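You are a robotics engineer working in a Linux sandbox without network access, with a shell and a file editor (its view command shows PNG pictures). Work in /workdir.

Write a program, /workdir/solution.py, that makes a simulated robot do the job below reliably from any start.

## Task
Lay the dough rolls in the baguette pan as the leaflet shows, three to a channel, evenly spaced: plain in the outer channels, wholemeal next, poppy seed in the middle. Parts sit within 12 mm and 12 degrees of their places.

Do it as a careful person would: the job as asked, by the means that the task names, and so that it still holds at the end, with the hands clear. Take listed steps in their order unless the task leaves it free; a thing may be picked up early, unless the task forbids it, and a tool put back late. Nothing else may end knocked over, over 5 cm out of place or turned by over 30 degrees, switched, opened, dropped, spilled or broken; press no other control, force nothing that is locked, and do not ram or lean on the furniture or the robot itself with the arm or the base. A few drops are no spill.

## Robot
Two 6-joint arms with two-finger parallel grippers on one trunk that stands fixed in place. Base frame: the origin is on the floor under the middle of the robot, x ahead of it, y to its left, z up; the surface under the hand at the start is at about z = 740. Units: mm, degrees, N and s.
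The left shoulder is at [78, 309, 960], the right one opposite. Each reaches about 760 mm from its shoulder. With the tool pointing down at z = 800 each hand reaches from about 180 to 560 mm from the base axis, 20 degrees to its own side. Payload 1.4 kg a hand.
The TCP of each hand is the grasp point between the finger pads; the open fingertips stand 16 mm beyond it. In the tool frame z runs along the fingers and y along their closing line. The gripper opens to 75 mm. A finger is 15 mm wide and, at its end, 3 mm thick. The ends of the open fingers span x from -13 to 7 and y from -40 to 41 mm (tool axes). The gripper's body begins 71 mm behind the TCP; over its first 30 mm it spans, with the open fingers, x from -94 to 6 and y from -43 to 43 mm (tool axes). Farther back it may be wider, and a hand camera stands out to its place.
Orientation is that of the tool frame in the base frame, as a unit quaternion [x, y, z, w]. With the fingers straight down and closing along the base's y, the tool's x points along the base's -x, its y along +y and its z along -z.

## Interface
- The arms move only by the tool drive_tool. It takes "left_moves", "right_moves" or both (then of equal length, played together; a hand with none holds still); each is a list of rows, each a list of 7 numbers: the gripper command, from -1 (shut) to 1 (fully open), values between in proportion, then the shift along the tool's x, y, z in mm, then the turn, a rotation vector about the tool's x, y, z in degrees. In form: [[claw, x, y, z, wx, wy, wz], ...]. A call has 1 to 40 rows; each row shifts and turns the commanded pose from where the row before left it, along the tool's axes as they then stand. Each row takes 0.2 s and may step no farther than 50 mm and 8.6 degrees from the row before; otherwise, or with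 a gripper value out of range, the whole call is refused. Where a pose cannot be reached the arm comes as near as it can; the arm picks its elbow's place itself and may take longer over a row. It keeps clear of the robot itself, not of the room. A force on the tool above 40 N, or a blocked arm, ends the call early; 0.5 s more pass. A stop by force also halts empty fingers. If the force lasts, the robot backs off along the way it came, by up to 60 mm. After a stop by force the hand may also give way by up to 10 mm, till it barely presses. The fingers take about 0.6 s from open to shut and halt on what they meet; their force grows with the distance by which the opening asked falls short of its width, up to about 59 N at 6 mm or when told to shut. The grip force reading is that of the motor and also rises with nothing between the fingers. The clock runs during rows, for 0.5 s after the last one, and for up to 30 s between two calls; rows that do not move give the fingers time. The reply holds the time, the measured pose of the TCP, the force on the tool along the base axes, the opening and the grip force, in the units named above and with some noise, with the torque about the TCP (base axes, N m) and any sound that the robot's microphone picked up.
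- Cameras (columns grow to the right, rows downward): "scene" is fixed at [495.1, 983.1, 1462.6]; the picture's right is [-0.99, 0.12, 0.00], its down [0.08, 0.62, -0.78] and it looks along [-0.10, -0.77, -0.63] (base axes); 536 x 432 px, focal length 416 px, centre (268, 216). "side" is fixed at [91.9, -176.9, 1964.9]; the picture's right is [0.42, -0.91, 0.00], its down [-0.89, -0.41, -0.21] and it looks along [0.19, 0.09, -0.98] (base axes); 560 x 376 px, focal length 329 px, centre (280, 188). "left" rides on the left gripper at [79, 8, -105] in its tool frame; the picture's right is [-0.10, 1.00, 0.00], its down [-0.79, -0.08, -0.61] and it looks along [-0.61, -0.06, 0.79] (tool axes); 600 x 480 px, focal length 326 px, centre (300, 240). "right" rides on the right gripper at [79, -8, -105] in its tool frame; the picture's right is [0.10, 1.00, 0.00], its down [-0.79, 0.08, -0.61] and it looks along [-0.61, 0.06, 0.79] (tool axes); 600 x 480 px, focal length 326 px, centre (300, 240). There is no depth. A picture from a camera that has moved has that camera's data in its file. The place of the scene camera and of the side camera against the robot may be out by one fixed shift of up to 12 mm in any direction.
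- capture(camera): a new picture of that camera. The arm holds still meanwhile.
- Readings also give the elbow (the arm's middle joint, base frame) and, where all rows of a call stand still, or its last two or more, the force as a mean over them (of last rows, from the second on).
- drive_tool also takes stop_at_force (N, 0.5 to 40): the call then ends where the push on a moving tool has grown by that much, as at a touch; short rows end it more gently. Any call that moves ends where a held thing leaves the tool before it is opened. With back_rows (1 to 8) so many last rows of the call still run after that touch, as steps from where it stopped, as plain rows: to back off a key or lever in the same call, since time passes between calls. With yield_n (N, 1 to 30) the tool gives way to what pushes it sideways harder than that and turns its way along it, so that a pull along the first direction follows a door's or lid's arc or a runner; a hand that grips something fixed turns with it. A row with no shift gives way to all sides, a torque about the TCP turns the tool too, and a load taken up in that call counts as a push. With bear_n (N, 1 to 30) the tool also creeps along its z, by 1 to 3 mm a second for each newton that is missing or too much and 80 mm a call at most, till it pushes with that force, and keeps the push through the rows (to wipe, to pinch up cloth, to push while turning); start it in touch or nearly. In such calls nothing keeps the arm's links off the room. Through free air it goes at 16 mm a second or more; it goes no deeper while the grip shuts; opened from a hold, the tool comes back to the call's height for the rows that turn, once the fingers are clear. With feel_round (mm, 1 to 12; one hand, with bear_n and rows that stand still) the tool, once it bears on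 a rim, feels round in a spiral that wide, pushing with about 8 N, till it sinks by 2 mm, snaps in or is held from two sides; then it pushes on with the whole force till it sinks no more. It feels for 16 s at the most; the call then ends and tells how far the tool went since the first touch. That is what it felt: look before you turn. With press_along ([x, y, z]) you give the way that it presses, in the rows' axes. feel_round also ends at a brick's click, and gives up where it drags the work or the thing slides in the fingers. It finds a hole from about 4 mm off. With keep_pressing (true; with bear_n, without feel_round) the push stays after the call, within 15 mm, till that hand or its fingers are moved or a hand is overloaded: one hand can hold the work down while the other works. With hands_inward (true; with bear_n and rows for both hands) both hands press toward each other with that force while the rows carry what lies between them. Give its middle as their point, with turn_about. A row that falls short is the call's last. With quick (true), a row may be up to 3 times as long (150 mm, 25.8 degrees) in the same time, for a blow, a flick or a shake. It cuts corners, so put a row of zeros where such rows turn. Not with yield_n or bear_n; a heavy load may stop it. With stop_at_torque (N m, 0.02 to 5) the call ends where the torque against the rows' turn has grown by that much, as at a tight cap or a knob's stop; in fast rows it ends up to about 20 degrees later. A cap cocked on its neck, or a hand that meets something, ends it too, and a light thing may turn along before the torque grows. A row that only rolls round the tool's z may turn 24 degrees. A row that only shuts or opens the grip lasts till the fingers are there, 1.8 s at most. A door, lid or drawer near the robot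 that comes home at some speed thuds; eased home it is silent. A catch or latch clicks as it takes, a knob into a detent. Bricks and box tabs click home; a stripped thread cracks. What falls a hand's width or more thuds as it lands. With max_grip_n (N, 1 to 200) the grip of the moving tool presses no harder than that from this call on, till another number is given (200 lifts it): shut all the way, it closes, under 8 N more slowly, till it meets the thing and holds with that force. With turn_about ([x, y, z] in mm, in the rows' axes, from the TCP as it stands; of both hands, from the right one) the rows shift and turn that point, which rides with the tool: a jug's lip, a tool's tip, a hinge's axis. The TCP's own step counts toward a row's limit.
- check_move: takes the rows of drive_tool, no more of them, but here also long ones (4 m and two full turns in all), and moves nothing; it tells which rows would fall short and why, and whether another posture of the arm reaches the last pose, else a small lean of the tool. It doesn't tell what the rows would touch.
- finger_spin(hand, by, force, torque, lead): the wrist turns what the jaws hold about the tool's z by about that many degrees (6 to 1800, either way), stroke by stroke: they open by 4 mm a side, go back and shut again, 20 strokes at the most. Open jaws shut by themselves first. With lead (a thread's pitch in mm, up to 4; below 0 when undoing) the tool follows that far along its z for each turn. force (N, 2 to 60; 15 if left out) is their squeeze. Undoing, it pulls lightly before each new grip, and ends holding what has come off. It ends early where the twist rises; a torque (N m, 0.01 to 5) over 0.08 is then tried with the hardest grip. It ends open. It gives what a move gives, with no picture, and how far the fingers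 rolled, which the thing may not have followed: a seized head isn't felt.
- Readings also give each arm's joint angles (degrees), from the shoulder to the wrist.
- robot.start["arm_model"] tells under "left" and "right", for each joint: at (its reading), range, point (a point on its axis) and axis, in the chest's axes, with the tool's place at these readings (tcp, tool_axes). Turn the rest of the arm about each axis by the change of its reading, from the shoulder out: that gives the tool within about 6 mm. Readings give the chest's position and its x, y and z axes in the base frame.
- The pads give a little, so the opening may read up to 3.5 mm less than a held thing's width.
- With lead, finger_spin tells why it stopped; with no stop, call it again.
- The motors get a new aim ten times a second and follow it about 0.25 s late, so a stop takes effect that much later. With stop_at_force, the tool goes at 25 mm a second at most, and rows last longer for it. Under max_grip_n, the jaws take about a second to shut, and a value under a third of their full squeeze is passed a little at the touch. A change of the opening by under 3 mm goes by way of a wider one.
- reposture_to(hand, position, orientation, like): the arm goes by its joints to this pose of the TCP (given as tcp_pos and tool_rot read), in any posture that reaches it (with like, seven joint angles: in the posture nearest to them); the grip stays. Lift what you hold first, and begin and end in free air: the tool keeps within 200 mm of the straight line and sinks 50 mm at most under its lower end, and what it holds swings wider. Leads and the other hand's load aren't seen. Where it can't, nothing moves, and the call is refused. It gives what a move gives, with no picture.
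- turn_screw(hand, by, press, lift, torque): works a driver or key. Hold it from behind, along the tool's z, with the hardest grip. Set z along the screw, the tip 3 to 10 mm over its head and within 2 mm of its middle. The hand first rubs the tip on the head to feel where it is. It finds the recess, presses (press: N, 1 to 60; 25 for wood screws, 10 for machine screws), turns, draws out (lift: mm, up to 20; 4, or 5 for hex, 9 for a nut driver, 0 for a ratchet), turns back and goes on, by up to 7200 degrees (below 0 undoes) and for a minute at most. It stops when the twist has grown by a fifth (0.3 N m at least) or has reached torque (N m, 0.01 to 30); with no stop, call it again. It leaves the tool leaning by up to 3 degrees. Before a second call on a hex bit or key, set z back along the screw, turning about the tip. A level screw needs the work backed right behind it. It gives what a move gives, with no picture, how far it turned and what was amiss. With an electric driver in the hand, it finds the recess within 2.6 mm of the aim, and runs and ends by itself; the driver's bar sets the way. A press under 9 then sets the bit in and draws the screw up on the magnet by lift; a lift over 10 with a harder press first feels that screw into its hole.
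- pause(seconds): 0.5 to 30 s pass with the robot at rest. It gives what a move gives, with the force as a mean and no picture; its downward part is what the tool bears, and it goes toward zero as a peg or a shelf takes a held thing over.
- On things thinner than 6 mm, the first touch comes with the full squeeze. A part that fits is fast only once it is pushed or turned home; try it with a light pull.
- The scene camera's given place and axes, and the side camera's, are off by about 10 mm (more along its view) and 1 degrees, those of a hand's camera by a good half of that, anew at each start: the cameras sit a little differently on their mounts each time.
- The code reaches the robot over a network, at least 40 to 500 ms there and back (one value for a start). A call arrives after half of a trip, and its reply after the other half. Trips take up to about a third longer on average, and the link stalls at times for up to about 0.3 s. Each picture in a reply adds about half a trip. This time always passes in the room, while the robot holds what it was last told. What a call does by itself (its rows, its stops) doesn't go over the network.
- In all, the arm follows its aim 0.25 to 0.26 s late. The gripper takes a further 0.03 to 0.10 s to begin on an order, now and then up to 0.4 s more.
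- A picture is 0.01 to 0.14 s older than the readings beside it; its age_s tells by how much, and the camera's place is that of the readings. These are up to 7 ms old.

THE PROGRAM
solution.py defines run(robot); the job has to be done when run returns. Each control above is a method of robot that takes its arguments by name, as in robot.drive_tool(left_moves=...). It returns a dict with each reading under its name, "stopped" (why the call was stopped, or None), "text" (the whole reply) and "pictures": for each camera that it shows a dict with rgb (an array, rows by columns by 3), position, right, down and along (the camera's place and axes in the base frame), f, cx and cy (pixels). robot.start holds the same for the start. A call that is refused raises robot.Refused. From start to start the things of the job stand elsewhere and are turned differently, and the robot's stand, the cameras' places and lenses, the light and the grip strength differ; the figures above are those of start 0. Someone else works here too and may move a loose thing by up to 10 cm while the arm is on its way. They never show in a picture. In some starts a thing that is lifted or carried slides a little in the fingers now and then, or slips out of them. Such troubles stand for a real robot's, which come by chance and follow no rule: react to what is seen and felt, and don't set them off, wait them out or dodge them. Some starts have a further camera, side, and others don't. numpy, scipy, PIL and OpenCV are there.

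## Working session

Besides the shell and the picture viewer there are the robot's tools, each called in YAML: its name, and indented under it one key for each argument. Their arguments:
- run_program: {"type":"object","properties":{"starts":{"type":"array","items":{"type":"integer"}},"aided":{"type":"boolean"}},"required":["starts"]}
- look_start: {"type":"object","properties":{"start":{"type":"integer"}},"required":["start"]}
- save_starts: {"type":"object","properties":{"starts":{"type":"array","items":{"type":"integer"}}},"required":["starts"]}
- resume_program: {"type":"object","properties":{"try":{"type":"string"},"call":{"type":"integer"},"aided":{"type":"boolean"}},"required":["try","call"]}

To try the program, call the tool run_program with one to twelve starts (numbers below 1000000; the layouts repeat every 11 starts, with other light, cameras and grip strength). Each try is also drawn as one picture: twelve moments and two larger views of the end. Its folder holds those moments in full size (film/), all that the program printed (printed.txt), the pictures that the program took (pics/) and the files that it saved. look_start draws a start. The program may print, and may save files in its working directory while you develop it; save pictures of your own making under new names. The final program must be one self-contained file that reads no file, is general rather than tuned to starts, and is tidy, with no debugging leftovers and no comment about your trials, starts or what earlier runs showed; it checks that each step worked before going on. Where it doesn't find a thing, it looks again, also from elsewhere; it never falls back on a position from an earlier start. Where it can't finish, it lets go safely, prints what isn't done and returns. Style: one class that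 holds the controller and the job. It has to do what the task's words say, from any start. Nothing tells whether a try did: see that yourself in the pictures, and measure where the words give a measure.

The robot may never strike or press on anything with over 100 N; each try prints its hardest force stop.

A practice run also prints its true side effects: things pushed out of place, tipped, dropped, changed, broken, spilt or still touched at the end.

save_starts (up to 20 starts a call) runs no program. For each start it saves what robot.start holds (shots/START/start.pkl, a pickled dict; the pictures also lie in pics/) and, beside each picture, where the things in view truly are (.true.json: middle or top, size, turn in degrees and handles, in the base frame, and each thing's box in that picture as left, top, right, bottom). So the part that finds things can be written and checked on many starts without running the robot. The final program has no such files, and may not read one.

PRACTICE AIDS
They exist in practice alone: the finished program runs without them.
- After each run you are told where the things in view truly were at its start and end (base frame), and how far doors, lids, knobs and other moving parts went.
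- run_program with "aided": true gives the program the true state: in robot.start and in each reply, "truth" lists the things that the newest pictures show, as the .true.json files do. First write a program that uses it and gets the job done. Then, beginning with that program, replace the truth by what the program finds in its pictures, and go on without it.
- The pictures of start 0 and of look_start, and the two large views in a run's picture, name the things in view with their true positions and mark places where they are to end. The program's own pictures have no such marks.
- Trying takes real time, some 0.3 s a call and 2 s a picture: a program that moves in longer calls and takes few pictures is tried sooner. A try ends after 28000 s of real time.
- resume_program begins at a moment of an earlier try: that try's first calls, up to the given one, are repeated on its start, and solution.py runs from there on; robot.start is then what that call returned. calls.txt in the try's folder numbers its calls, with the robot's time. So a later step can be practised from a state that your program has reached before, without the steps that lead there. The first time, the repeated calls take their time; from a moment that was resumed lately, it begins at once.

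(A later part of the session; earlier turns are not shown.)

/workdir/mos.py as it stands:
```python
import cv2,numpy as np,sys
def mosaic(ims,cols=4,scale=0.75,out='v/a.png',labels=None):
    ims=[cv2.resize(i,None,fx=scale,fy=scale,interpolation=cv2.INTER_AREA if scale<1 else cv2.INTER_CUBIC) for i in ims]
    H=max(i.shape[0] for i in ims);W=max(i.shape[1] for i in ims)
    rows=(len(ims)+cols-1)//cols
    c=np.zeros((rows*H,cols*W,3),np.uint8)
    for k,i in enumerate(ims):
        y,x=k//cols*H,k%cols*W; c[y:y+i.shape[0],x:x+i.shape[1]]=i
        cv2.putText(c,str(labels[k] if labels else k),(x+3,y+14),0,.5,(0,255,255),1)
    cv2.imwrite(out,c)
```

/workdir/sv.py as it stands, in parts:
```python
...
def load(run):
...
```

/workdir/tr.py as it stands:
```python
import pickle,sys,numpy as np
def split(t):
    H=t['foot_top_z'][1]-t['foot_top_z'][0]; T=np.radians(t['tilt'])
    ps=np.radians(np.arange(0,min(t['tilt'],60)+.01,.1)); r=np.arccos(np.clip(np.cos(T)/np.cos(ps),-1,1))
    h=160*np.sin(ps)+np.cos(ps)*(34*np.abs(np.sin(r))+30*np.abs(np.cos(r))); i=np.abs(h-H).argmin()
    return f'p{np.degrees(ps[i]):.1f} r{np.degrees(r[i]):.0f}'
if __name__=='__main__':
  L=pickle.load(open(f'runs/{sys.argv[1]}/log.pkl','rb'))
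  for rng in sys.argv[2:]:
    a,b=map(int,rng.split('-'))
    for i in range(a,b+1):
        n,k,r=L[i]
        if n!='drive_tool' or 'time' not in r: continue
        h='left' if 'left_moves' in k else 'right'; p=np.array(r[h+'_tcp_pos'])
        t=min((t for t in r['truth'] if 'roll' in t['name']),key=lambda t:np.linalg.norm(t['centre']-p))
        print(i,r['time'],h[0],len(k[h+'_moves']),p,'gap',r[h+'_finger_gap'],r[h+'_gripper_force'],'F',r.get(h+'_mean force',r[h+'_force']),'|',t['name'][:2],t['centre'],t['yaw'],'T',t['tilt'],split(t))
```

```bash
cd /workdir && cat src/c3.py src/c4.py src/c5.py
```

```text
    # ---- Moving.

    def send(self, hand, rows):
        """Plays rows; False if they were cut short, and the aims are then set to what the robot holds."""
        for first in range(0, len(rows), 40):
            self.reply = self.robot.drive_tool(**{hand + "_moves": rows[first:first + 40]}, max_grip_n=GRIP_FORCE)
            if self.reply["stopped"]:
                for name, arm in self.arms.items():
                    arm.aim = read_joints(name, self.reply)
                return False
            if "out of reach" in self.reply["text"]:
                self.stay(hand)
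                return False
        return True

    def stay(self, hand):
        """Makes the arm's present pose its aim, which is not known after a row that fell short."""
        self.arms[hand].aim = read_joints(hand, self.reply)
        position, orientation, like = (list(self.reply[f"{hand}_{name}"])
                                       for name in ("tcp_pos", "tool_rot", "joint angles"))
        with suppress(self.robot.Refused):
            self.reply = self.robot.reposture_to(hand=hand, position=position, orientation=orientation, like=like)

    def drive(self, hand, goals, stride=45.0, rest=2):
        """Moves through these readings of the joints, aiming each joint ahead by what its friction holds it back."""
        arm, now = self.arms[hand], read_joints(hand, self.reply)
        path, lead = [arm.aim], arm.aim - now
        for goal in goals:
            way, play = goal - now, joint_play(goal)
            goes_on = (lead * np.sign(way) > 0.6 * play) & (np.abs(lead) < 1.5 * play) & (np.abs(way).max() < 15 * DEG)
            stays = (np.abs(way) < 0.06 * DEG) & (np.abs(lead) < 1.5 * play)
            lead = np.where(goes_on | stays, lead, play * np.sign(way) * (0.8 + 0.2 * ramp(np.abs(way), 0, DEG)))
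            path.append(np.clip(goal + lead, JOINT_LOW, JOINT_HIGH))
            now = goal
        claw, arm.aim = arm.gap / 37.5 - 1, path[-1]
        return self.send(hand, rows_along(hand, path, claw, stride) + [[claw, 0, 0, 0, 0, 0, 0]] * rest)

    def set_gap(self, hand, gap):
        self.arms[hand].gap = gap
        self.send(hand, [[gap / 37.5 - 1, 0, 0, 0, 0, 0, 0]] * 2)
        return self.reply[hand + "_finger_gap"]

    def line(self, hand, pose, stride=20.0):
        """Moves the tool straight to a pose."""
        start = self.tool(hand)
        count = int(np.linalg.norm(pose[:3, 3] - start[:3, 3]) / 20) + 1
        goals = self.joints_for(hand, np.array([blend(start, pose, (i + 1) / count) for i in range(count)]))
        return joint_margin(goals).min() > 0 and self.drive(hand, goals, stride)

    def miss(self, hand, pose):
        return np.linalg.norm(self.tool(hand)[:3, 3] - pose[:3, 3])

    def ease_to(self, hand, pose):
        """Comes down to a pose along the fingers, making up for the arm's lag; whether it got there."""
        if not (self.line(hand, pose @ shift(z=-9), 14) and self.line(hand, pose, 8)):
            return False
        for _ in range(2):
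            if 2 < self.miss(hand, pose) < 10 and not self.line(hand, pose, 8):
                break
        return self.miss(hand, pose) < 7.5

    def back_off(self, hand):
        """Draws the hand back along its fingers, or straight up where that is out of reach."""
        tool = self.tool(hand)
        for pose in (tool @ shift(z=-HOVER), shift(z=HOVER) @ tool, tool @ shift(z=-HOVER / 2)):
            if joint_margin(self.joints_for(hand, pose)) > 0:
                return self.line(hand, pose)
        return False

    def obstacles(self, but=None):
        return cv2.dilate(self.heights(self.lying(but)), np.ones((3, 3)))

    def room(self, hand, joints, points, heights):
        """The room that the hand has at these readings, both truly and as the robot's own guard sees it."""
        return np.minimum(room_above(heights, self.tool(hand, joints), points), guard_room(hand, joints, points))

    def hand_points(self, hand):
        arm = self.arms[hand]
        points = gripper_points(max(arm.gap, self.reply[hand + "_finger_gap"]))
        if arm.held:
            skin = carry(self.pose_of(arm.held), roll_skin(span(78, 9))[:, ::8].reshape(-1, 3))
            points = np.r_[points, np.c_[skin, np.full(len(skin), -0.1)]]
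        return points

    def travel(self, hand, goal):
        """Goes to a posture by the lowest way that is clear of everything, with the other arm parked."""
        for other in without(SIDES, [hand]):
            self.park(other)
        return self.swing_to(hand, goal)

    def park(self, hand):
        goal = PARK * [SIDES[hand], 1, 1, 1, 1, 1]
        if np.abs(read_joints(hand, self.reply) - goal).max() > 8 * DEG:
            self.swing_to(hand, goal)

    def swing_to(self, hand, goal):
        now, stride = read_joints(hand, self.reply), 35 if self.arms[hand].held else 48
        if joint_margin(goal) < 0:
            return False
        if self.pan is None:
            return self.drive(hand, [goal], stride)
        heights = cv2.dilate(self.heights(self.lying()), np.ones((9, 9)))
        points, best = self.hand_points(hand), (-np.inf, None)
        wanted = min(18, self.room(hand, np.array([now, goal]), points, heights).min() - 1)
        middle = inverse(hand, station(hand, 10, 330, 1010, 8, 0))
        ways = [[]] + [[end + share * (middle - end) * [0, 1, 1, 1, 1, 0] for end in (now, goal)]
                       for share in (0.2, 0.4, 0.7, 1.0)]
        for way in ways + [[middle], [ways[-1][0], middle, ways[-1][1]]]:
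            path = [now, *way, goal]
            joints = np.concatenate([np.linspace(a, b, 14) for a, b in zip(path, path[1:])])
            room = self.room(hand, joints, points, heights).min()
            best = max(best, (room, path[1:]), key=lambda option: option[0])
            if room >= wanted:
                break
        return self.drive(hand, best[1], stride, rest=3)

    # ---- Looking.

    def snap(self, hand):
        return self.view_from(hand, self.robot.capture(camera=hand)["pictures"][hand])

    def survey(self):
        """Looks over the table with both hands and maps it; once more, from farther round, if that fails."""
        for turn in (0, -18, 18):
            views = []
            for hand in SIDES:
                for swing, *rest, gap in STATIONS:
                    self.arms[hand].gap = gap
                    self.travel(hand, inverse(hand, station(hand, swing + turn, *rest)))
                    views.append(self.snap(hand))
            if self.map_table(views):
                self.unseen = np.where(np.abs(SPOTS[:, Y]) > PAN_HALF[Y] - 40, 1.0, 0.2)
                for view in views:
                    self.tick_off(view)
                return True
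        return False

    def look(self, hand, search=False):
        """Takes a picture and brings everything in line with it; rolls that have moved are looked for anew."""
        view, known = self.snap(hand), len(self.rolls)
        self.drift(hand, view.joints)
        view.sights = self.measure(view)
        if search or len(self.rolls) < known or not self.all_known():
            self.discover(view)
            self.tick_off(view)
        self.judge_tilts(view)
        return view

    def spots(self):
        return carry(self.pose_of(self.pan), SPOTS)

    def tick_off(self, view):
        self.unseen *= 1 - 0.85 * sight_quality(view, view.eye, self.spots(), 70)

    def look_from_best(self, merit_of, hands=SIDES, search=False):
        """Looks from the posture whose camera pose has the highest merit; False if none has any."""
        heights, options = cv2.dilate(self.heights(self.lying()), np.ones((15, 15))), []
        for hand in hands:
            arm, now = self.arms[hand], read_joints(hand, self.reply)
            joints = postures(self.rng)
            merits = merit_of(arm.open_view, self.tool(hand, joints) @ arm.mount)
            merits = merits / (1 + 0.1 * np.abs(joints - now).max(1))
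            order = np.argsort(-merits)[:300]
            order = order[self.room(hand, joints[order], gripper_points(75), heights) > 22]
            options += [(merits[i], hand, joints[i]) for i in order[:1] if merits[i] > 0]
        if options:
            _, hand, joints = max(options, key=lambda option: option[0])
            self.arms[hand].gap = 75.0
            self.travel(hand, joints)
            self.look(hand, search)
        return bool(options)

    def all_known(self):
        return all(sum(roll.kind == kind for roll in self.rolls) >= len(PLACES_ALONG) * RECIPE.count(kind)
                   for kind in KINDS)

    def seek_rolls(self):
        """Looks where a roll is likeliest to have been overlooked."""
        likely = np.argsort(-self.unseen * self.rng.uniform(0.5, 1, len(SPOTS)))[:200]
        points, weights = self.spots()[likely], self.unseen[likely]
        self.look_from_best(lambda view, eyes: sight_quality(view, eyes, points, 70) @ weights, search=True)

    def study(self, roll):
        """Looks closely at a roll: from above if it is in doubt, else from where its likely tilts differ most."""
        pose, telling = self.level_pose(roll), telling_sides(roll.belief)
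        spine = carry(pose, grid(span(72, 5), [0], [0]))

        def merit_of(view, eyes):
            x, y, z = carry(np.linalg.inv(pose), eyes[:, :3, 3]).T
            nearness = 1 / np.maximum(x ** 2 + y ** 2 + z ** 2, 170 ** 2)
            if roll.doubted:
                return sight_quality(view, eyes, spine, 22).min(-1) * z * nearness
            seen = sight_quality(view, eyes, spine, 22, steep=(0.25, 0.3)).min(-1) > 0.5
            return seen * np.interp(np.arctan2(-y, z), TILTS, telling) * np.hypot(y, z) * nearness

        roll.looks += 1
        self.look_from_best(merit_of, [self.nearer_hand(pose)])

    def nearer_hand(self, *poses):
        return "left" if sum(pose[Y, 3] for pose in poses) > 0 else "right"

    # ---- Planning.

    def places(self):
        """The places in the pan, in the leaflet's order: channel by channel, from the far side."""
        pan = self.pose_of(self.pan)
        return [SimpleNamespace(number=number, channel=channel, along=along, kind=RECIPE[channel],
                                pose=pan @ shift((2 - channel) * CHANNEL, along, PAN_FLOOR + ROLL_FLAT) @ spin(Z, np.pi / 2))
                for number, (channel, along) in enumerate(product(range(len(RECIPE)), PLACES_ALONG))]

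    def sits_in(self, roll, place):
        along, across, up, yaw, pitch, _ = values_of(np.linalg.inv(place.pose) @ self.level_pose(roll))
        slack = 1.0 if roll.tries < 3 else 1.35
        return (roll.kind == place.kind and np.linalg.norm([along, across, up]) < 8 * slack
                and np.hypot(wrapped(yaw, np.pi), pitch) < 8 * slack * DEG
                and chance_near(roll.belief, 0, 12.5 * DEG) > 0.5)

    def still_to_do(self):
        """The rolls that are not in a place, and the places without their roll."""
        rolls, places = self.lying(), []
        for place in self.places():
            there = [roll for roll in rolls if self.sits_in(roll, place)][:1]
            rolls = without(rolls, there)
            places += [] if there else [place]
        return rolls, places

    def grips_on(self, hand, roll, heights):
        """The ways to take hold of a roll that the arm can reach: tool poses in the roll's level frame, with costs."""
        along, pitch, lean, flip = grid(np.r_[span(48, 9), -55, 55, -61, 61], span(64, 17) * DEG, span(56, 29) * DEG,
                                        [0, np.pi]).T
        level, gaps = self.level_pose(roll), 2 * ROLL_WIDE * girth(along)
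        poses = shift(along) @ spin(X, lean) @ pointing_down(flip, 0, pitch) @ shift(z=DEPTH - FINGERTIP)
        tips = carry(level @ poses, fingertips(gaps))
        lack = np.maximum(height_at(heights, tips) + 0.5 - tips[..., Z], 0).max(1)
        shallower = lack / np.maximum(-(level @ poses)[:, Z, Z], 0.1)
        poses = poses @ shift(z=-shallower)
        joints = self.joints_for(hand, level @ poses)
        costs = (slant_cost(level @ poses) + strain_cost(joints) + (along / 24) ** 2 + (shallower / 2.5) ** 2
                 + self.rng.uniform(0, 1.5 * roll.tries + 0.01, len(along)))
        keep = np.isfinite(costs) & (shallower < DEPTH + 1)
        return SimpleNamespace(poses=poses[keep], costs=costs[keep], gaps=gaps[keep], depths=DEPTH - shallower[keep])

    def way_in(self, hand, poses, gap, heights):
        """The cost of coming down along the fingers to each pose; infinite where there is no room."""
        joints, points = self.joints_for(hand, poses[:, None] @ shift(z=[0, -12, -30, -HOVER])), gripper_points(gap)
        reachable, joints = joint_margin(joints).min(1) > DEG, np.nan_to_num(joints)
        clear = reachable & (self.room(hand, joints, points, heights).min(1) > -0.5)
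        return np.where(clear, 8 * ramp(guard_room(hand, joints, points).min(1), 10, 0) ** 2, np.inf)

    def best_release(self, hand, holds, gap, targets, costs, heights):
        """The cheapest way to let go of a roll, held in one of these ways, at one of these targets."""
        hold, target = np.nonzero(np.isfinite(costs))
        poses = targets[target] @ holds[hold]
        costs = costs[hold, target] + slant_cost(poses)
        order = np.argsort(costs)[:6000]
        costs[order] += strain_cost(self.joints_for(hand, poses[order]))
        order = order[np.argsort(costs[order])]
        best, tips = None, gripper_points(gap + OPENING)[:TIP_POINTS]
        for chunk in np.array_split(order, np.arange(50, 900, 50))[:-1]:
            chunk = chunk[costs[chunk] < (best.cost if best else np.inf)]
            if not len(chunk):
                break
            drops = np.maximum(1.5 - room_above(heights, poses[chunk], tips), 2.5)
            ways = self.way_in(hand, shift(z=drops) @ poses[chunk], gap + OPENING, heights)
            totals = np.where(drops < 14, costs[chunk] + ways + (drops / 5) ** 2, np.inf)
            i = totals.argmin()
            if totals[i] < (best.cost if best else np.inf):
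                best = SimpleNamespace(cost=totals[i], hold=hold[chunk[i]], target=target[chunk[i]],
                                       pose=shift(z=drops[i]) @ poses[chunk[i]])
        return best

    def targets_for(self, hand, roll, place, holds):
        """Poses for a roll in a place, or on this hand's board if there is none, and their costs for each hold."""
        if place:
            flip, tilt = grid([0, np.pi], np.array([0, 3, -3, 6, -6]) * DEG).T
            targets = place.pose @ spin(Z, flip) @ spin(X, tilt)
            facing = -(targets @ holds[:, None])[..., Y, X] * (np.sign(place.along) or SIDES[hand])
            return targets, (tilt / DEG / 2) ** 2 + 2 * (facing < 0)
        board = self.pose_of(self.boards[list(SIDES).index(hand)])
        x, yaw = grid(span(BOARD_HALF[X] - 45, 27), np.arange(12) * np.pi / 6).T
        spots = board @ shift(x, 0, BOARD_TOP + ROLL_HIGH - 1.5) @ spin(Z, yaw)
        free = np.min([roll_gap(spots, self.pose_of(other)) for other in self.lying(but=roll)] + [x * 0 + 70], axis=0)
        fits = (free > 16) & (np.abs(x) + ROLL_HALF * np.abs(np.cos(yaw)) < BOARD_HALF[X] - 30)
        costs = np.where(fits, ((70 - free) / 20) ** 2 + ((spots[:, X, 3] - 400) / 70) ** 2 + np.sin(yaw) ** 2, np.inf)
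        best, tilts = np.argsort(costs)[:14], TILTS[::2]
        targets = (spots[best, None] @ spin(X, tilts)).reshape(-1, 4, 4)
        costs = costs[best, None] + righting_cost(roll.belief, tilts - TILTS[roll.belief.argmax()])
        return targets, np.tile(costs.ravel(), (len(holds), 1))

    def plan(self, roll, place=None, tow=None):
        """The cheapest way to take a roll to a place, to tow it by a given shift, or else to take it to the board."""
        hand = self.nearer_hand(self.pose_of(roll), *([place.pose] if place else []))
        heights, level, tilt = self.obstacles(but=roll), self.level_pose(roll), self.mean[roll.block, TILT]
        grips = self.grips_on(hand, roll, heights)
        holds = spin(X, -tilt) @ grips.poses
        if place:
            firm = (grips.depths > 3) & (np.abs(grips.poses[:, X, 3]) < 45)
            outlook = np.where(firm & (np.abs(holds[:, Z, Y]) < 0.62), slant_cost(holds), np.inf)
        elif tow is None:
            turns = span(96, 25) * DEG
            outlook = slant_cost(spin(X, turns)[:, None] @ grips.poses) + righting_cost(roll.belief, turns)[:, None]
            outlook = np.where(np.abs(grips.poses[:, X, 3]) < 50, outlook.min(0), np.inf)
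        else:
            outlook = np.zeros(len(holds))
        order, best = np.argsort(grips.costs + outlook)[:1500], None
        for chunk in np.array_split(order, np.arange(40, len(order), 40)):
            chunk = chunk[grips.costs[chunk] + outlook[chunk] < (best.cost - 1 if best else np.inf)]
            if not len(chunk):
                break
            for spare, extra in ((19, 0), (11, 2)):
                gap, poses = np.median(grips.gaps[chunk]) + spare, grips.poses[chunk]
                # A leaning hand comes with its lower finger close to the roll, so that it stays off the ground.
                lean = (level @ poses)[:, Z, Y]
                offsets = np.sign(lean) * ramp(np.abs(lean), 0.25, 0.5) * ((gap - grips.gaps[chunk]) / 2 - 3)
                ways = self.way_in(hand, level @ poses @ shift(y=offsets, z=-4 * np.abs(lean)), gap, heights)
                clear = np.isfinite(ways)
                if not clear.any():
                    continue
                targets, costs = (self.targets_for(hand, roll, place, holds[chunk[clear]]) if tow is None
                                  else ((tow @ self.pose_of(roll))[None], 0))
                costs = costs + (grips.costs[chunk] + ways + extra)[clear, None]
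                release = self.best_release(hand, holds[chunk[clear]], 34, targets, costs, heights)
                if release and (not best or release.cost < best.cost):
                    best = SimpleNamespace(hand=hand, roll=roll, place=place, tow=tow, cost=release.cost, gap=gap,
                                           grip=poses[clear][release.hold], offset=offsets[clear][release.hold],
                                           depth=grips.depths[chunk[clear]][release.hold])
                if clear.all():
                    break
        return best

    def plan_tow(self, roll):
        """A plan to draw a roll nearer, if it lies far out and the way is free."""
        pose = self.pose_of(roll)
        way = (SHOULDER * [1, SIDES[self.nearer_hand(pose)], 1] - pose[:3, 3])[:2]
        tow = shift(*TOW * way / np.linalg.norm(way), BOARD_TOP)
        free = all(roll_gap(tow @ pose, self.pose_of(other)) > 12 for other in self.lying(but=roll))
        return self.plan(roll, tow=tow) if free and np.linalg.norm(way) > HANDY_REACH else None

    def tilt_known(self, roll):
        """Whether a roll's tilt is sure enough; less will do for one that has been handled often."""
        sure = np.interp(roll.tries, [3, MOST_TRIES - 2], [0.92, 0.4])
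        return chance_near(roll.belief, TILTS[roll.belief.argmax()], 9 * DEG) > sure

    def ready(self, roll):
        """Whether a roll is known to lie near enough to upright to go straight into the pan."""
        return self.tilt_known(roll) and abs(self.mean[roll.block, TILT]) < 20 * DEG

    def pairings(self, rolls, places):
        """Which roll goes to which place: each hand on its own side, awkward rolls last, far ones first."""
        costs = np.full((len(rolls), len(places)), 1e6)
        for i, roll in enumerate(rolls):
            start = self.pose_of(roll)
            shoulder = SHOULDER * [1, SIDES[self.nearer_hand(start)], 1]
            haste = start[X, 3] / 500 - 3 * (not self.ready(roll) or start[X, 3] > 690) - roll.tries / 2
            for j, place in enumerate(places):
                stretch = max(np.linalg.norm((place.pose[:3, 3] - shoulder)[:2]) - 500, 0)
                if roll.kind == place.kind:
                    costs[i, j] = (((place.pose - start)[Y, 3] / 100) ** 2 + (stretch / 60) ** 2
                                   + (haste + 40) * place.channel - 50 * (roll_gap(start, place.pose) < -10))
        pairs = [(rolls[i], places[j]) for i, j in zip(*linear_sum_assignment(costs)) if costs[i, j] < 1e6]
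        return sorted(pairs, key=lambda pair: pair[1].number)

    def step_for(self, roll, place):
        """The next step in getting a roll to a place: a plan, a roll to study, or None."""
        for other in self.lying(but=roll):
            if roll_gap(place.pose, self.pose_of(other)) < 0:
                return self.plan(other) if other.tries < MOST_TRIES else None
        handy = not self.in_pan(roll) and self.mean[roll.block, X] < HANDY_REACH and self.rest_of(roll)[2]
        if not self.tilt_known(roll) and roll.looks < (MOST_LOOKS if handy else 1):
            return SimpleNamespace(roll=roll, hand=None)
        plans = [self.plan(roll, place)] if self.ready(roll) else [None]
        if (not plans[0] or plans[0].cost > 22) and not (self.ready(roll) and roll.restings >= 2):
            plans.append(self.plan(roll) or self.plan_tow(roll))
            if plans[1] and self.ready(roll) and roll.tries:
                plans[1].cost += 25
        return min(filter(None, plans), key=lambda plan: plan.cost, default=None)

    def next_step(self):
        """The next thing to do for the rolls that are known, or None."""
        for roll in self.rolls:
            if roll.doubted and roll.looks < MOST_LOOKS:
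                return SimpleNamespace(roll=roll, hand=None)
        rolls, places = self.still_to_do()
        pairs = self.pairings([roll for roll in rolls if roll.tries < MOST_TRIES], places)
        return next(filter(None, (self.step_for(*pair) for pair in pairs)), None)
```

```bash
cd /workdir && cat src/c6.py src/dev.py src/log.py ed.py sm.py lk.py snap.py
```

```text
    # ---- Handling rolls.

    def holds(self, hand):
        return 16 < self.reply[hand + "_finger_gap"] < 42

    def carry_out(self, plan):
        hand = plan.hand
        plan.roll.tries += 1
        plan.roll.restings += not plan.place and self.ready(plan.roll) and not self.in_pan(plan.roll)
        if not self.grasp(plan):
            return
        if plan.tow is not None:
            self.line(hand, plan.tow @ self.tool(hand), 10)
            self.let_go(hand)
            return
        self.back_off(hand)
        if self.check_hold(hand):
            self.put(hand, plan.place)

    def grasp(self, plan):
        """Takes hold of a roll; False, with the hand open and clear, if that did not work."""
        hand, roll, arm = plan.hand, plan.roll, self.arms[plan.hand]
        arm.gap = plan.gap

        def beside(back):
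            return self.level_pose(roll) @ plan.grip @ shift(y=plan.offset, z=-back)

        if not self.travel(hand, self.joints_for(hand, beside(HOVER))):
            return self.withdraw(hand)
        self.look(hand)
        if without([roll], self.rolls):
            return False
        arrived = self.line(hand, beside(32))
        self.look(hand)
        if without([roll], self.rolls) or not arrived or not self.ease_to(hand, beside(0)):
            return self.withdraw(hand)
        arm.gap = 0.0
        if abs(plan.offset) > 1:
            self.line(hand, shift(z=-1.5) @ self.level_pose(roll) @ plan.grip, 3)
        self.set_gap(hand, 0.0)
        if not self.holds(hand):
            self.set_gap(hand, plan.gap)
            return self.withdraw(hand, roll)
        x, _, z, yaw, pitch, tilt = values_of(np.linalg.inv(self.tool(hand)) @ self.pose_of(roll))
        self.set_block(roll.block, [x, 0, z, np.round(yaw / np.pi) * np.pi, pitch, tilt],
                       spreads([2, 0.5, 2], [2, 4, 0.01]))
        arm.held, arm.first_gap, arm.taken_at = roll, self.reply[hand + "_finger_gap"], self.tool(hand)
        return True

    def withdraw(self, hand, touched=None):
        self.back_off(hand)
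        if touched:
            self.loosen(touched, spreads([3, 3, 1], [3, 1, 0]))
        self.look(hand)
        return False

    def loosen(self, thing, spread):
        index = np.arange(6) + 6 * thing.block
        self.cov[index, index] += spread ** 2

    def check_hold(self, hand):
        """Measures how the roll lies in the fingers; False if it has slipped out."""
        arm = self.arms[hand]
        roll = arm.held
        if self.holds(hand):
            self.loosen(roll, spreads([5, 0.2, 2], [0.5, 6, 0]))
            self.look(hand)
            self.feel_tilt(hand)
            return True
        arm.held = None
        roll.looks = 0
        self.lose(roll, self.tool(hand)[:3, 3], False)
        self.set_gap(hand, 75.0)
        self.look(hand, search=True)
        return False

    def feel_tilt(self, hand):
        """Doubts the held roll's tilt if the fingers have closed farther than they should on it."""
        arm, gap = self.arms[hand], self.reply[hand + "_finger_gap"]
        roll, hold = arm.held, np.linalg.inv(self.pose_of(arm.held))
        square = abs(hold[X, 3]) < 16 and abs(hold[Z, Y]) < 0.13
        if square and arm.first_gap < UPRIGHT_GAP and self.tilt_known(roll):
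            roll.belief = roll.belief - 12 * (np.abs(wrapped(TILTS - TILTS[roll.belief.argmax()], np.pi)) < 9 * DEG)
            roll.belief = np.maximum(roll.belief, roll.belief.max() - 3)
        elif gap < max(arm.first_gap - 1.2, UPRIGHT_GAP * square) and self.tilt_known(roll):
            roll.belief = tilt_prior(TILTS[roll.belief.argmax()], 9 * DEG, 0.02)

    def release_plan(self, hand, place):
        """Where to let go of the held roll: in its place, else on the board, else where it was taken from."""
        arm = self.arms[hand]
        holds = np.linalg.inv(self.pose_of(arm.held))[None]
        for goal in (place, None) if place and self.tilt_known(arm.held) else (None,):
            targets, costs = self.targets_for(hand, arm.held, goal and self.places()[goal.number], holds)
            release = self.best_release(hand, holds, self.reply[hand + "_finger_gap"], targets, costs, self.obstacles())
            if release:
                release.place = goal
                return release
        return SimpleNamespace(pose=shift(z=4) @ arm.taken_at, place=None)

    def put(self, hand, place):
        """Lays the held roll down, after a last look from just above at how it lies in the fingers."""
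        release = self.release_plan(hand, place)
        for last_chance in (False, False, False, False, True):
            if self.holds(hand) and self.miss(hand, release.pose @ shift(z=-40)) > 45:
                self.travel(hand, self.joints_for(hand, release.pose @ shift(z=-HOVER)))
            arrived = self.holds(hand) and self.line(hand, release.pose @ shift(z=-40))
            if not self.check_hold(hand):
                return
            anew = self.release_plan(hand, release.place)
            steady = arrived and np.abs(step_between(release.pose, anew.pose)).max() < 12
            if steady or last_chance:
                gap = self.reply[hand + "_finger_gap"]
                down = self.ease_to(hand, (anew if steady else release).pose)
                if down or last_chance or self.reply[hand + "_finger_gap"] < gap - 3:
                    break
                self.suspect(release.pose[:3, 3])
                anew = self.release_plan(hand, None)
            release = anew
            self.back_off(hand)
        self.let_go(hand)

    def let_go(self, hand):
        """Opens the fingers a little, draws back and looks at how the roll has come to lie."""
        arm = self.arms[hand]
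        roll = arm.held
        if not self.holds(hand):
            self.back_off(hand)
            self.check_hold(hand)
            return
        values = values_of(self.tool(hand) @ self.pose_of(roll))
        self.set_gap(hand, self.reply[hand + "_finger_gap"] + OPENING)
        arm.held, roll.looks = None, 0
        roll.belief = settled(roll.belief, values[TILT] - TILTS[roll.belief.argmax()])
        self.mean[roll.block] = values
        z, pitch, _ = self.rest_of(roll)
        self.set_block(roll.block, [*values[:2], z, values[YAW], pitch, TILTS[roll.belief.argmax()]],
                       spreads([3, 3, 1], [3, 1.5, 0.01]))
        self.back_off(hand)
        self.look(hand)

    # ---- The job.

    def make_room(self):
        """Slides the pan outward a little if its near channel lies too close under the robot for a hand."""
        farthest = self.mean[self.pan.block, X] + MOST_SLIDE
        for _ in range(3):
            way = min(NEAREST_CHANNEL - self.places()[-1].pose[X, 3], farthest - self.mean[self.pan.block, X])
            if way > 5:
                self.slide_pan(self.nearer_hand(self.pose_of(self.pan)), way)

    def slide_pan(self, hand, way):
        """Sets the shut fingers into a channel, pushes the pan along by its flank and measures where it has got to."""
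        def fingers_at(across, height=20):
            return (self.pose_of(self.pan) @ shift(CHANNEL + across, 0, height + FINGERTIP)
                    @ pointing_down(-SIDES[hand] * np.pi / 2))

        self.arms[hand].gap = 0.0
        if not self.travel(hand, self.joints_for(hand, fingers_at(8) @ shift(z=-HOVER))):
            return
        self.look(hand)
        if self.ease_to(hand, fingers_at(8)):
            moved, beyond = 0.0, 15.0
            while moved < way - 3 and beyond < 90 and abs(self.reply[hand + "_force"][X]) < 25:
                beyond += max(way - moved, 8) * 0.8
                if not self.drive(hand, [self.joints_for(hand, fingers_at(30 + beyond, 12))], 4):
                    break
                tip = (np.linalg.inv(self.pose_of(self.pan)) @ self.tool(hand) @ shift(z=FINGERTIP))[:3, 3]
                moved = tip[X] - CHANNEL - flank_at(tip[Z])
            self.mean[self.pan.block, X] += np.clip(moved, 0, way + 10)
            self.drive(hand, [self.joints_for(hand, fingers_at(12, 26))], 8)
            self.loosen(self.pan, spreads([7, 3, 0], [1, 0, 0]))
        self.back_off(hand)
        for name, (*posture, gap) in product(SIDES, STATIONS[1:3]):
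            self.arms[name].gap = gap
            self.travel(name, inverse(name, station(name, *posture)))
            self.look(name)

    def inspect(self):
        """Looks at every place in the pan once more."""
        points = np.array([place.pose[:3, 3] for place in self.places()])
        left = np.ones(len(points))
        for _ in range(7):
            if left.max() < 0.5:
                break
            self.look_from_best(lambda view, eyes: sight_quality(view, eyes, points, 65) @ left)
            left *= 1 - sight_quality(self.last_view, self.last_view.eye, points, 55)

    def fill_pan(self):
        inspected, searches, patience = False, 0, 8
        for _ in range(MOST_STEPS):
            missing = not self.all_known() and searches < MOST_SEARCHES
            step = None if missing and patience else self.next_step()
            if step and step.hand:
                unseen, inspected = self.unseen.sum(), False
                self.carry_out(step)
                patience = 5 * (self.unseen.sum() > unseen)
            elif step:
                self.study(step.roll)
            elif missing:
                searches, patience = searches + 1, max(patience - 1, 0)
                self.seek_rolls()
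            elif not inspected:
                self.inspect()
                inspected = True
            else:
                break

    def run(self):
        try:
            if self.survey():
                self.make_room()
                self.fill_pan()
        finally:
            for hand in SIDES:
                self.park(hand)
        places = self.still_to_do()[1] if self.pan else None
        if places is None:
            print("Not done: the pan was not found.")
        elif places:
            print("Not done: no roll lies right in", ", ".join(
                f"channel {place.channel + 1} at {place.along:.0f} mm" for place in places))
        else:
            print("All rolls lie in their places.")


def run(robot):
    Baker(robot).run()


# ======== development harness
import pickle as _pickle, time as _time, traceback as _tb
np.set_printoptions(precision=1, suppress=True, linewidth=200)
TRACE = []; LIMIT = [200]
class Enough(BaseException): pass
class Logged:
    def __init__(self, robot):
        self._r = robot; self.Refused = robot.Refused; self.start = robot.start; self.log = [('start', {}, robot.start)]
        self.truth = robot.start.get('truth', []); self.pics = 0
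    def __getattr__(self, name):
        def call(**kw):
            try: r = getattr(self._r, name)(**kw)
            except self.Refused as e:
                self.log.append((name, kw, {'refused': str(e)})); TRACE.append(f'   REFUSED {name} {e}'); raise
            self.log.append((name, kw, {**r, 'pictures': {c: {**p, 'rgb': None} for c, p in r.get('pictures', {}).items()}}))
            if self.pics > LIMIT[0]: raise Enough()
            if name == 'capture': self.truth = r.get('truth', []); self.pics += 1
            if r.get('stopped') or 'out of reach' in r['text']:
                TRACE.append(f"   STOP call {len(self.log)-1} {r['stopped']} " + ' '.join(l for l in r['text'].split('\n') if 'reach' in l)[:200])
            elif 'sound' in r['text'] or 'heard' in r['text']:
                TRACE.append('   SOUND ' + ' '.join(l for l in r['text'].split('\n') if 'sound' in l or 'heard' in l)[:100])
            return r
        return call
def _axis(t): return np.array(t['centre'], float) - [0, 0, 1.7 * np.cos(t['tilt'] * DEG)]
def _vs(B, roll):
    arm = [h for h, a in B.arms.items() if a.held is roll]
    pose = (B.tool(arm[0]) if arm else np.eye(4)) @ B.pose_of(roll); m = values_of(pose)
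    tilt = '' if roll.belief is None else f' t{m[5]/DEG:.0f}({chance_near(roll.belief, TILTS[roll.belief.argmax()], 9*DEG):.2f})'
    s = f'{roll.kind[:2]}{m[:3].round()} y{m[3]/DEG:.0f} p{m[4]/DEG:.0f}{tilt}'
    T = [t for t in B.robot.truth if 'roll' in t['name']]
    if T:
        t = min(T, key=lambda t: np.linalg.norm(_axis(t) - m[:3]))
        s += f" |err{m[:3]-_axis(t)} y{wrapped(m[3]-t['yaw']*DEG, np.pi)/DEG:.0f} T{t['tilt']}"
    return s
def _say(B, text): TRACE.append(f"{B.reply['time']:6.1f} c{len(B.robot.log)-1} p{B.robot.pics} {text}")
def _wrap(name, before=None, after=None):
    f = getattr(Baker, name, None)
    if f is None: return
    def g(self, *a, **k):
        if before: before(self, *a, **k)
        t0 = _time.process_time(); r = f(self, *a, **k); self.took = _time.process_time() - t0
        if after: after(self, r, *a, **k)
        return r
    setattr(Baker, name, g)
def _map(B, r, *a):
    if not r: return _say(B, 'map failed')
    p = [t for t in B.robot.start.get('truth', []) if 'pan' in t['name']]
    _say(B, f'map pan {B.mean[B.pan.block,:2]} y{B.mean[B.pan.block,3]/DEG:.1f} true {p[0]["centre"] if p else ""} rolls {len(B.rolls)}')
def _tool(B, hand):
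    t = B.tool(hand); return f'{t[:3,3]} lean{np.arcsin(t[Z,Y])/DEG:.0f} pitch{np.arcsin(t[Z,X])/DEG:.0f}'
def _step(B, s, *a):
    if not s: _say(B, f'no step ({B.took:.0f}s); rolls {len(B.rolls)} todo {[p.number for p in B.still_to_do()[1]]}')
    elif not s.hand: _say(B, f'STUDY {_vs(B, s.roll)} ({B.took:.0f}s)')
    else:
        g = B.level_pose(s.roll) @ s.grip
        _say(B, f"PLAN {s.hand} {_vs(B, s.roll)} -> {s.place.number if s.place else 'board' if s.tow is None else 'tow'} try{s.roll.tries} cost{s.cost:.1f} s{s.grip[X,3]:.0f} lean{np.arcsin(g[Z,Y])/DEG:.0f} pitch{np.arcsin(g[Z,X])/DEG:.0f} depth{s.depth:.1f} gap{s.gap:.0f} ({B.took:.0f}s)")
def _look(B, view, hand, *a, **k):
    S = getattr(view, 'sights', []); near = min(B.rolls, key=lambda r: -1 if r is B.arms[hand].held else 1e9 if any(r is x.held for x in B.arms.values()) else np.linalg.norm(B.mean[r.block,:3] - B.tool(hand)[:3,3]), default=None)
    f = ' '.join(f'{s.thing.kind[:2]}{s.found.mean()*100:.0f}' + ('?' if getattr(s.thing, 'doubted', 0) else '') + ('*' if s.thing is near else '') for s in S)
    _say(B, f"  look {hand[0]} n{len(B.rolls)} [{f}] {_vs(B, near) if near else ''}")
def _forget(B, t):
    if any(t is r for r in B.rolls) and B.pan: _say(B, f'  forget {_vs(B, t)}')
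_wrap('map_table', after=_map); _wrap('next_step', after=_step); _wrap('look', after=_look); _wrap('forget', before=_forget)
_wrap('ease_to', after=lambda B, r, hand, pose, *a, **k: _say(B, f"  ease {r} miss{B.tool(hand)[:3,3]-pose[:3,3]} {_tool(B, hand)} F{np.array(B.reply[hand+'_force'])}"))
_wrap('set_gap', after=lambda B, r, hand, gap: _say(B, f"  gap {gap:.0f} -> {r}"))
_wrap('grasp', after=lambda B, r, plan: _say(B, f"  pick {r} gap {B.reply[plan.hand+'_finger_gap']}"))
_wrap('seek_rolls', before=lambda B: _say(B, 'seek'))
_wrap('slide_pan', after=lambda B, r, *a: _say(B, f'slid {a} pan {B.mean[B.pan.block,:2]} y{B.mean[B.pan.block,3]/DEG:.1f} true {[(t["name"], t["centre"], t["yaw"]) for t in B.robot.truth if "roll" not in t["name"]]}'))
def _modes(b):
    c = chances(b); out = []
    for _ in range(3):
        i = np.argmax([c[np.abs(wrapped(TILTS - t)) < 13 * DEG].sum() + c[j] for j, t in enumerate(TILTS)]); m = np.abs(wrapped(TILTS - TILTS[i])) < 13 * DEG
        if c[m].sum() > 0.02: out.append(f'{TILTS[i]/DEG:.0f}:{c[m].sum():.2f}')
        c = c * ~m
    return ' '.join(out)
def _studied(B, r, roll):
    if without([roll], B.rolls): return
    e = (np.linalg.inv(B.level_pose(roll)) @ B.last_view.eye)[:3, 3]; s = [s for s in B.last_view.sights if s.thing is roll]
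    _say(B, f"  studied from {np.arctan2(-e[1], e[2])/DEG:.0f} r{np.linalg.norm(e):.0f} found {s[0].found.mean() if s else 0:.2f} share {s[0].share if s else 0:.2f} -> {_modes(roll.belief)} | {_vs(B, roll).split('|')[-1]}")
_wrap('study', after=_studied)
_wrap('inspect', before=lambda B: _say(B, 'inspect'))
def _table(B):
    out = []; pan = getattr(B.robot, 'true_pan', None)
    for place in B.places():
        R = [r for r in B.rolls if np.linalg.norm((B.pose_of(r) - place.pose)[:2, 3]) < 40]
        if R: out.append(f"{place.number}:{(B.pose_of(R[0]) - place.pose)[:2, 3]}")
    _say(B, 'estimated offsets ' + ' '.join(out))
def run(robot):
    L = Logged(robot); B = Baker(L); run.B = B
    try: B.run()
    except Enough: print('picture limit')
    except Exception: TRACE.append(_tb.format_exc()); print(_tb.format_exc()[-900:])
    if B.pan: _table(B)
    if type(robot).__name__ != 'Replay':
        _pickle.dump(L.log, open('log.pkl', 'wb')); open('trace.txt', 'w').write('\n'.join(TRACE) + '\n')

import pickle as _pickle, time as _time
class Logged:
    def __init__(self, robot):
        self._r = robot; self.Refused = robot.Refused; self.start = robot.start; self.log = [('start', {}, robot.start)]
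    def __getattr__(self, name):
        def call(**kw):
            r = getattr(self._r, name)(**kw); self.log.append((name, kw, r)); return r
        return call
    def note(self, **kw): self.log.append(('note', kw, {}))
    def save(self): _pickle.dump(self.log, open('log.pkl', 'wb'))
def sub(f,a,b,n=1):
    s=open('src/'+f).read(); assert s.count(a)>=1,(f,a); open('src/'+f,'w').write(s.replace(a,b) if n==0 else s.replace(a,b,n))
def cut(f,start,end,new):
    s=open('src/'+f).read(); i=s.index(start); j=s.index(end,i+1) if end else len(s); open('src/'+f,'w').write(s[:i]+new+s[j:])
"""sm.py RUN... : outcome of runs"""
import pickle,sys,glob,re,numpy as np
from tr import split
for run in sorted(sum((glob.glob(f'runs/{a}*') for a in sys.argv[1:]),[])):
    T=open(run+'/trace.txt').read().split('\n'); print('==',run,T[-2][:18],'plans',sum('PLAN' in l for l in T),'studies',sum('STUDY' in l for l in T),'seeks',sum(' seek' in l for l in T),'forget',sum('forget' in l for l in T),open(run+'/printed.txt').read().strip()[-200:])
    out=[]
    for l in T:
        l=re.sub(r'\s+',' ',l).replace('[ ','[').replace('. ',' ').replace('.]',']')
        l=re.sub(r'^ ?[\d.]+ (c\d+) p\d+',r'\1',l); l=re.sub(r' \(\d+s\)','',l)
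        if re.search('PLAN',l) and re.search('board|try[1-9]',l) or re.search('STOP|SOUND|REFUSED|forget|ease False|pick False|no step|Error|map |slid',l): out.append(l[:170].replace('; the commanded pose is now the measured one',''))
    print('\n'.join(out[:45]))
"""restores the state before a look and repeats the look with the present code"""
exec(open('off.py').read())
from replay import files
import copy
class Looks:
    def __init__(s,run):
        s.run=run; run='runs/'+run; s.L=pickle.load(open(run+'/log.pkl','rb')); s.S=pickle.load(open(run+'/snaps.pkl','rb')); s.F=files(run)
        s.base=Baker(SimpleNamespace(start=s.L[0][2]))
    def restore(s,c):
        st,search=copy.deepcopy(s.S[c]); B=copy.copy(s.base); B.__dict__.update(st); B.rng=np.random.default_rng(0)
        for h in SIDES: B.arms[h].open_view=s.base.arms[h].open_view
        for r in B.rolls+B.lost:
            for k,v in dict(restings=0).items(): r.__dict__.setdefault(k,v)
        h=s.L[c][1]['camera']; B.reply=[l[2] for l in s.L[:c] if 'left_tcp_pos' in l[2]][-1]
        B.snap=lambda hand:B.view_from(h,dict(s.L[c][2]['pictures'][h],rgb=cv2.imread(s.F[c])[...,::-1].copy()))
        B.robot=SimpleNamespace(pause=lambda **k:B.reply)
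        return B,h,search
    def truth(s,c,B,roll):
        pose=B.pose_of(roll)
        for h,a in B.arms.items():
            if a.held is roll: pose=B.tool(h)@pose
        T=[t for t in s.L[c][2]['truth'] if 'roll' in t['name']]
        if not T: return None,np.full(3,999.)
        t=min(T,key=lambda t:np.linalg.norm(axis_of(t)-pose[:3,3])); return t,pose[:3,3]-axis_of(t)
def crop(v,sight,size=260,K=1):
    x,y=(sight.pixels[:,2].mean(0)*K).astype(int); return np.pad(draw(v,[sight],K),((size//2,)*2,(size//2,)*2,(0,0)))[y:y+size,x:x+size]
from replay import *
exec(open('snapfn.py').read())
run='runs/'+sys.argv[1]; G={}; exec(compile(open(run+'/solution.py').read(),'sol','exec'),G); look=G['Baker'].look; S={}
def spy(B,hand,search=False):
    S[len(B.robot.log)]=(_snapshot(B),search); return look(B,hand,search)
G['Baker'].look=spy; G['Baker'].run=lambda B:(B.survey() and (B.make_room(),B.fill_pan()))
try: G['run'](Replay(run))
except Done: pass
pickle.dump(S,open(run+'/snaps.pkl','wb')); print(run,len(S))
```

```bash
cd /workdir && cp -r src old/src7 && python3 - <<'E'
import pickle
L=pickle.load(open('runs/023_start1/log.pkl','rb'))
for j in L[0][2]['arm_model']['left']['joints'] if 'joints' in L[0][2]['arm_model']['left'] else L[0][2]['arm_model']['left'].items(): print(j)
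E
cat t_p.py; cat k2.py | head -40; cat off.py | head -60; grep -o "pa[0-9]*" runs/023_start*/trace.txt | awk -F'pa' '{print int($NF/10)*10}' | sort -n | uniq -c
```

```text
('at', [-36.42, 5.39, 0.0, 103.55, 71.49, 90.03, -35.58])
('range', [[-148.0, 173.0], [-88.0, 118.0], [0.0, 0.0], [2.0, 175.0], [-88.0, 88.0], [2.0, 178.0], [-118.0, 118.0]])
('point', [[60.0, 300.0, -40.9], [76.1, 311.9, 0.0], [76.1, 311.9, 0.0], [96.1, 326.6, 262.8], [298.2, 475.7, 240.1], [329.5, 498.8, 165.8], [297.5, 475.2, 130.8]])
('axis', [[0.0, 0.0, -1.0], [-0.5936, 0.8047, 0.0], [0.0, 0.0, 0.0], [-0.5936, 0.8047, 0.0], [-0.5936, 0.8047, 0.0], [0.8047, 0.5936, -0.0075], [0.0063, 0.0041, 1.0]])
('slides', [False, False, False, False, False, False, False])
('tcp', [252.7, 474.1, 0.1])
('tool_axes', [[-0.9999, -0.0146, 0.0064], [-0.0146, 0.9999, -0.004], [-0.0063, -0.0041, -1.0]])
exec(open('off.py').read())
BO={0:((61,429.5,2.8),(48.6,-431,-3.9)),1:((52,457.5,-5),(48,-435,1.7)),10:((37,419,-.9),(51.5,-440.5,.8)),2:((73.6,461.5,-3.5),(33.4,-467,-2)),3:((34.5,465,.5),(67,-443,-4.9)),5:((45,443,3.4),(40,-429,-1.8)),6:((72,464,2),(53,-416,.7)),8:((54,436,-2.2),(48,-466,-3.5)),9:((39.5,442.6,.1),(49.6,-427.7,-1.7))}
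def world(n):
    st=pickle.load(open(f'shots/{n}/start.pkl','rb')); B=Baker(SimpleNamespace(start=st))
    T=pickle.load(open(f'runs/014_start{n}/log.pkl','rb'))[0][2]['truth']; px,py=[t for t in T if 'pan' in t['name']][0]['centre'][:2]
    B.pan=B.new_thing("pan",[px+30*(px<350),py,740,0,0,0],np.ones(6)); B.leaflet=shift(px+220,py,740); B.boards=[B.new_thing('board',[px+b[0],py+b[1],740,b[2]*DEG,0,0],np.ones(6)) for b in BO[n]]
    for t in T:
        if 'roll' in t['name']:
            x,y,z=axis_of(t); z2,p,e=resting(B.heights(),x,y,t['yaw']*DEG); tilt=t['tilt']*DEG*(t['tilt']>20)
            B.rolls.append(B.new_thing(kind_of(t),[x,y,z if tilt else z2,t['yaw']*DEG,p,tilt],np.ones(6),tries=0,looks=0,was_upright=False,doubted=False,belief=tilt_prior(tilt,2*DEG,.01)))
    return B
def told(B,p):
    T=B.level_pose(p.roll)@p.grip
    return f"{p.roll.kind[:2]}{B.mean[p.roll.block,:2].round()}>{p.place.number if p.place else 'B'} c{p.cost:.0f} s{p.grip[0,3]:.0f} l{np.arcsin(T[2,1])/DEG:.0f} p{np.arcsin(T[2,0])/DEG:.0f} d{p.depth:.0f} g{p.gap:.0f}"
if __name__=='__main__':
  for n in map(int,sys.argv[1:]):
    B=world(n); out=[]; t0=time.time(); order=[]
    for i in range(24):
        p=B.next_step()
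        if not p: break
        p.roll.tries+=1
        if p.cost>9 or not p.place: out.append(told(B,p))
        if p.place: B.mean[p.roll.block]=values_of(p.place.pose); order.append(p.place.channel)
        elif p.tow is not None: m=B.mean[p.roll.block]; m[:2]+=p.tow[:2,3]; m[2],m[4],_=B.rest_of(p.roll); out[-1]+='TOW'
        else:
            T,C=B.targets_for(p.hand,p.roll,None,p.grip[None]); B.mean[p.roll.block]=values_of(T[C[0].argmin()])*[1,1,0,1,0,0]+[0,0,765.3,0,0,0]
        p.roll.belief=tilt_prior(0,2*DEG,.01)
    r,pl=B.still_to_do(); print(n,round(time.time()-t0),''.join(map(str,order)),'; '.join(out),'LEFT',[B.mean[x.block,:2].round() for x in r],[x.number for x in pl])
exec(open('off.py').read())
for run in sys.argv[1:]:
    O=pickle.load(open(f'k1_{run}.pkl','rb'))
    for kind in KINDS:
        for pan in (0,1):
            o=[x for x in O if x['kind']==kind and x['pan']==pan]; P=lambda a:np.percentile(a,[0,5,50,95,100])
            print(run,kind[:2],pan,len(o),'found',P([100*x['found'] for x in o]),'brown',P([100*(warmth_of(x['colour'])+.7*redness_of(x['colour'])) for x in o]),'speck',P([100*x['speckle'] for x in o]),'wrong',sum(x['seen']!=kind for x in o))
import pickle,sys,time,glob,os
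os.environ['OMP_NUM_THREADS']=os.environ['OPENBLAS_NUM_THREADS']='1'
exec(''.join(open(f'src/{f}.py').read() for f in open('src/order').read().split()))
from mos import mosaic
np.set_printoptions(precision=1,suppress=True,linewidth=190)
def shots(run):
    L=pickle.load(open(run+'/log.pkl','rb')); B=Baker(SimpleNamespace(start=L[0][2])); out=[]; note=None
    for n,k,r in L:
        if 'left_tcp_pos' in r: B.reply=r
        if n=='note': note=k
        if n=='capture' and k['camera'] in SIDES:
            v=B.view_from(k['camera'],r['pictures'][k['camera']]); v.note=note; v.reply=B.reply; out.append(v)
    return B,out
def draw(v,sights,K=1):
    im=np.clip((v.rgb[...,::-1]/255)**.75*270,0,255).astype(np.uint8); im=cv2.resize(im,None,fx=K,fy=K).copy()
    for s in sights:
        for p,ok in zip(s.pixels[:,2],s.found): cv2.circle(im,tuple(np.round((p+.5)*K-.5).astype(int).tolist()),1,(0,255,0) if ok else (0,0,255),-1)
    return im
def kind_of(t): return [k for k in KINDS if k in t['name']][0]
def axis_of(t):
    return np.array(t['centre'],float)-[0,0,1.7*np.cos(t['tilt']*DEG)]
def show(B,v,K=1):
    S=B.sight(v,[v.fingers,*B.things()])
    for s in S:
        m,st=nearest_edges(edge_scores(v,s.thing.kind,s.pixels,s.normals,7),1.5); s.found=(np.abs(m)<1.5)&(st>.45)
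    return draw(v,S,K)
      8 0
      2 10
      9 20
      6 30
      6 40
      8 50
     12 60
     23 70
     43 80
     32 90
     37 100
```

```bash
cd /workdir && cat rel.py; ls runs; tail -c 2500 runs/023_start3/printed.txt; ls runs/023_start3
```

```text
exec(open('off.py').read())
from tr import split
rows=[]
for run in sorted(sum((glob.glob(f'runs/{a}*') for a in sys.argv[1:]),[])):
    if not os.path.exists(run+'/trace.txt'): continue
    L=[l for l in pickle.load(open(run+'/log.pkl','rb')) if l[0]=='drive_tool' and 'truth' in l[2]]
    for (n0,k0,a),(n,k,b),(_,_,c) in zip(L,L[1:],L[2:]):
        h='left' if 'left_moves' in k else 'right'
        if a[h+'_gripper_force']>5 and 16<a[h+'_finger_gap']<37 and b[h+'_finger_gap']>a[h+'_finger_gap']+5:
            p=np.array(a[h+'_tcp_pos']); near=lambda r:min((t for t in r['truth'] if 'roll' in t['name']),key=lambda t:np.linalg.norm(t['centre']-p))
            pan=[t for t in a['truth'] if 'pan' in t['name']]
            if not pan: continue
            t0,t1=near(a),near(c); d=np.array(t0['centre'])-pan[0]['centre']
            if abs(d[1])>290 or abs(d[0])>200: continue
            T=read_pose(h,a); rows.append((run[5:],np.degrees(np.arcsin(T[0,2])),np.degrees(np.arcsin(T[1,2])),t0['centre'][2]-761,(d[0]+39)%78-39,t0['tilt'],t1['tilt'],(t1['centre'][0]-pan[0]['centre'][0]+39)%78-39,t1['centre'][1]-t0['centre'][1]))
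print(len(rows),'tilt after: pct',np.percentile([r[6] for r in rows],[25,50,75,90,95]))
for r in sorted(rows,key=lambda r:-r[6]):
    if r[6]>=11 : print(r[0],'lean %.0f pitch %.0f drop %.0f across %.0f T %d -> T %d across %.0f dy %.0f'%r[1:])
A=np.array([r[1:] for r in rows]); A=A[A[:,4]<12]
for name,x,edges in (('lean',np.abs(A[:,0]),(0,6,12,18,24,60)),('drop',A[:,2],(-5,2,3,4,6,20)),('across',np.abs(A[:,3]),(0,1,2,3,4,20))):
    print(name,[(lo,int(((x>=lo)&(x<hi)).sum()),round(float(A[(x>=lo)&(x<hi),5].mean()),1)) for lo,hi in zip(edges,edges[1:]) if ((x>=lo)&(x<hi)).any()])
002_start0
003_start0
004_start0
005_start7
006_start7
007_start7
008_start7
009_start7
011_start7
012_start3
013_start3
014_start0
014_start1
014_start10
014_start2
014_start3
014_start5
014_start6
014_start8
014_start9
015_start4
016_start4
017_start0
018_start0
018_start5
019_start3
019_start6
020_start1
021_start1
021_start3
022_start3
023_start1
023_start3
024_start3
Not done: no roll lies right in channel 3 at -190 mm, channel 3 at 0 mm
calls.txt
film
film.png
log.pkl
pics
printed.txt
snaps.pkl
solution.py
trace.txt
```

```bash
cd /workdir && cat > fin.py <<'E'
"""fin.py RUN... : last true state of each roll in the pan (aided runs)"""
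exec(open('off.py').read())
rows=[]
for run in sorted(sum((glob.glob(f'runs/{a}*') for a in sys.argv[1:]),[])):
    if not os.path.exists(run+'/trace.txt'): continue
    L=pickle.load(open(run+'/log.pkl','rb')); last={}
    for n,k,r in L:
        for t in r.get('truth',[]): last[t['name']]=t
    pan=[t for n,t in last.items() if 'pan' in n]
    if not pan: continue
    pan=pan[0]
    if run==sorted(glob.glob(f'runs/{sys.argv[1]}*'))[0]: print(pan, list(last))
    for n,t in last.items():
        if 'roll' in n:
            d=np.array(t['centre'])-pan['centre']
            if abs(d[1])<290 and abs(d[0])<200: rows.append(((d[0]+39)%78-39,t['tilt'],t['centre'][2],t['yaw']))
A=np.array(rows); print(len(A))
for a in sorted(set(np.round(A[:,0]))): print(a, sorted(A[np.round(A[:,0])==a,1].astype(int).tolist()))
E
python3 fin.py 018 019 020 021 022 023
```

```text
{'name': 'five channel baguette pan', 'centre': [380.0, -5.0, 757.0], 'size': [602.0, 410.0, 34.0], 'yaw': -90.0, 'tilt': 0, 'foot_top_z': [740.0, 774.0]} ['five channel baguette pan', 'plain dough roll', 'poppy seed dough roll', 'wholemeal dough roll']
17
-2.0 [3]
-1.0 [2, 2, 2, 3, 4, 5, 8, 8, 8, 10, 10]
0.0 [2, 4]
1.0 [8, 10, 12]
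```

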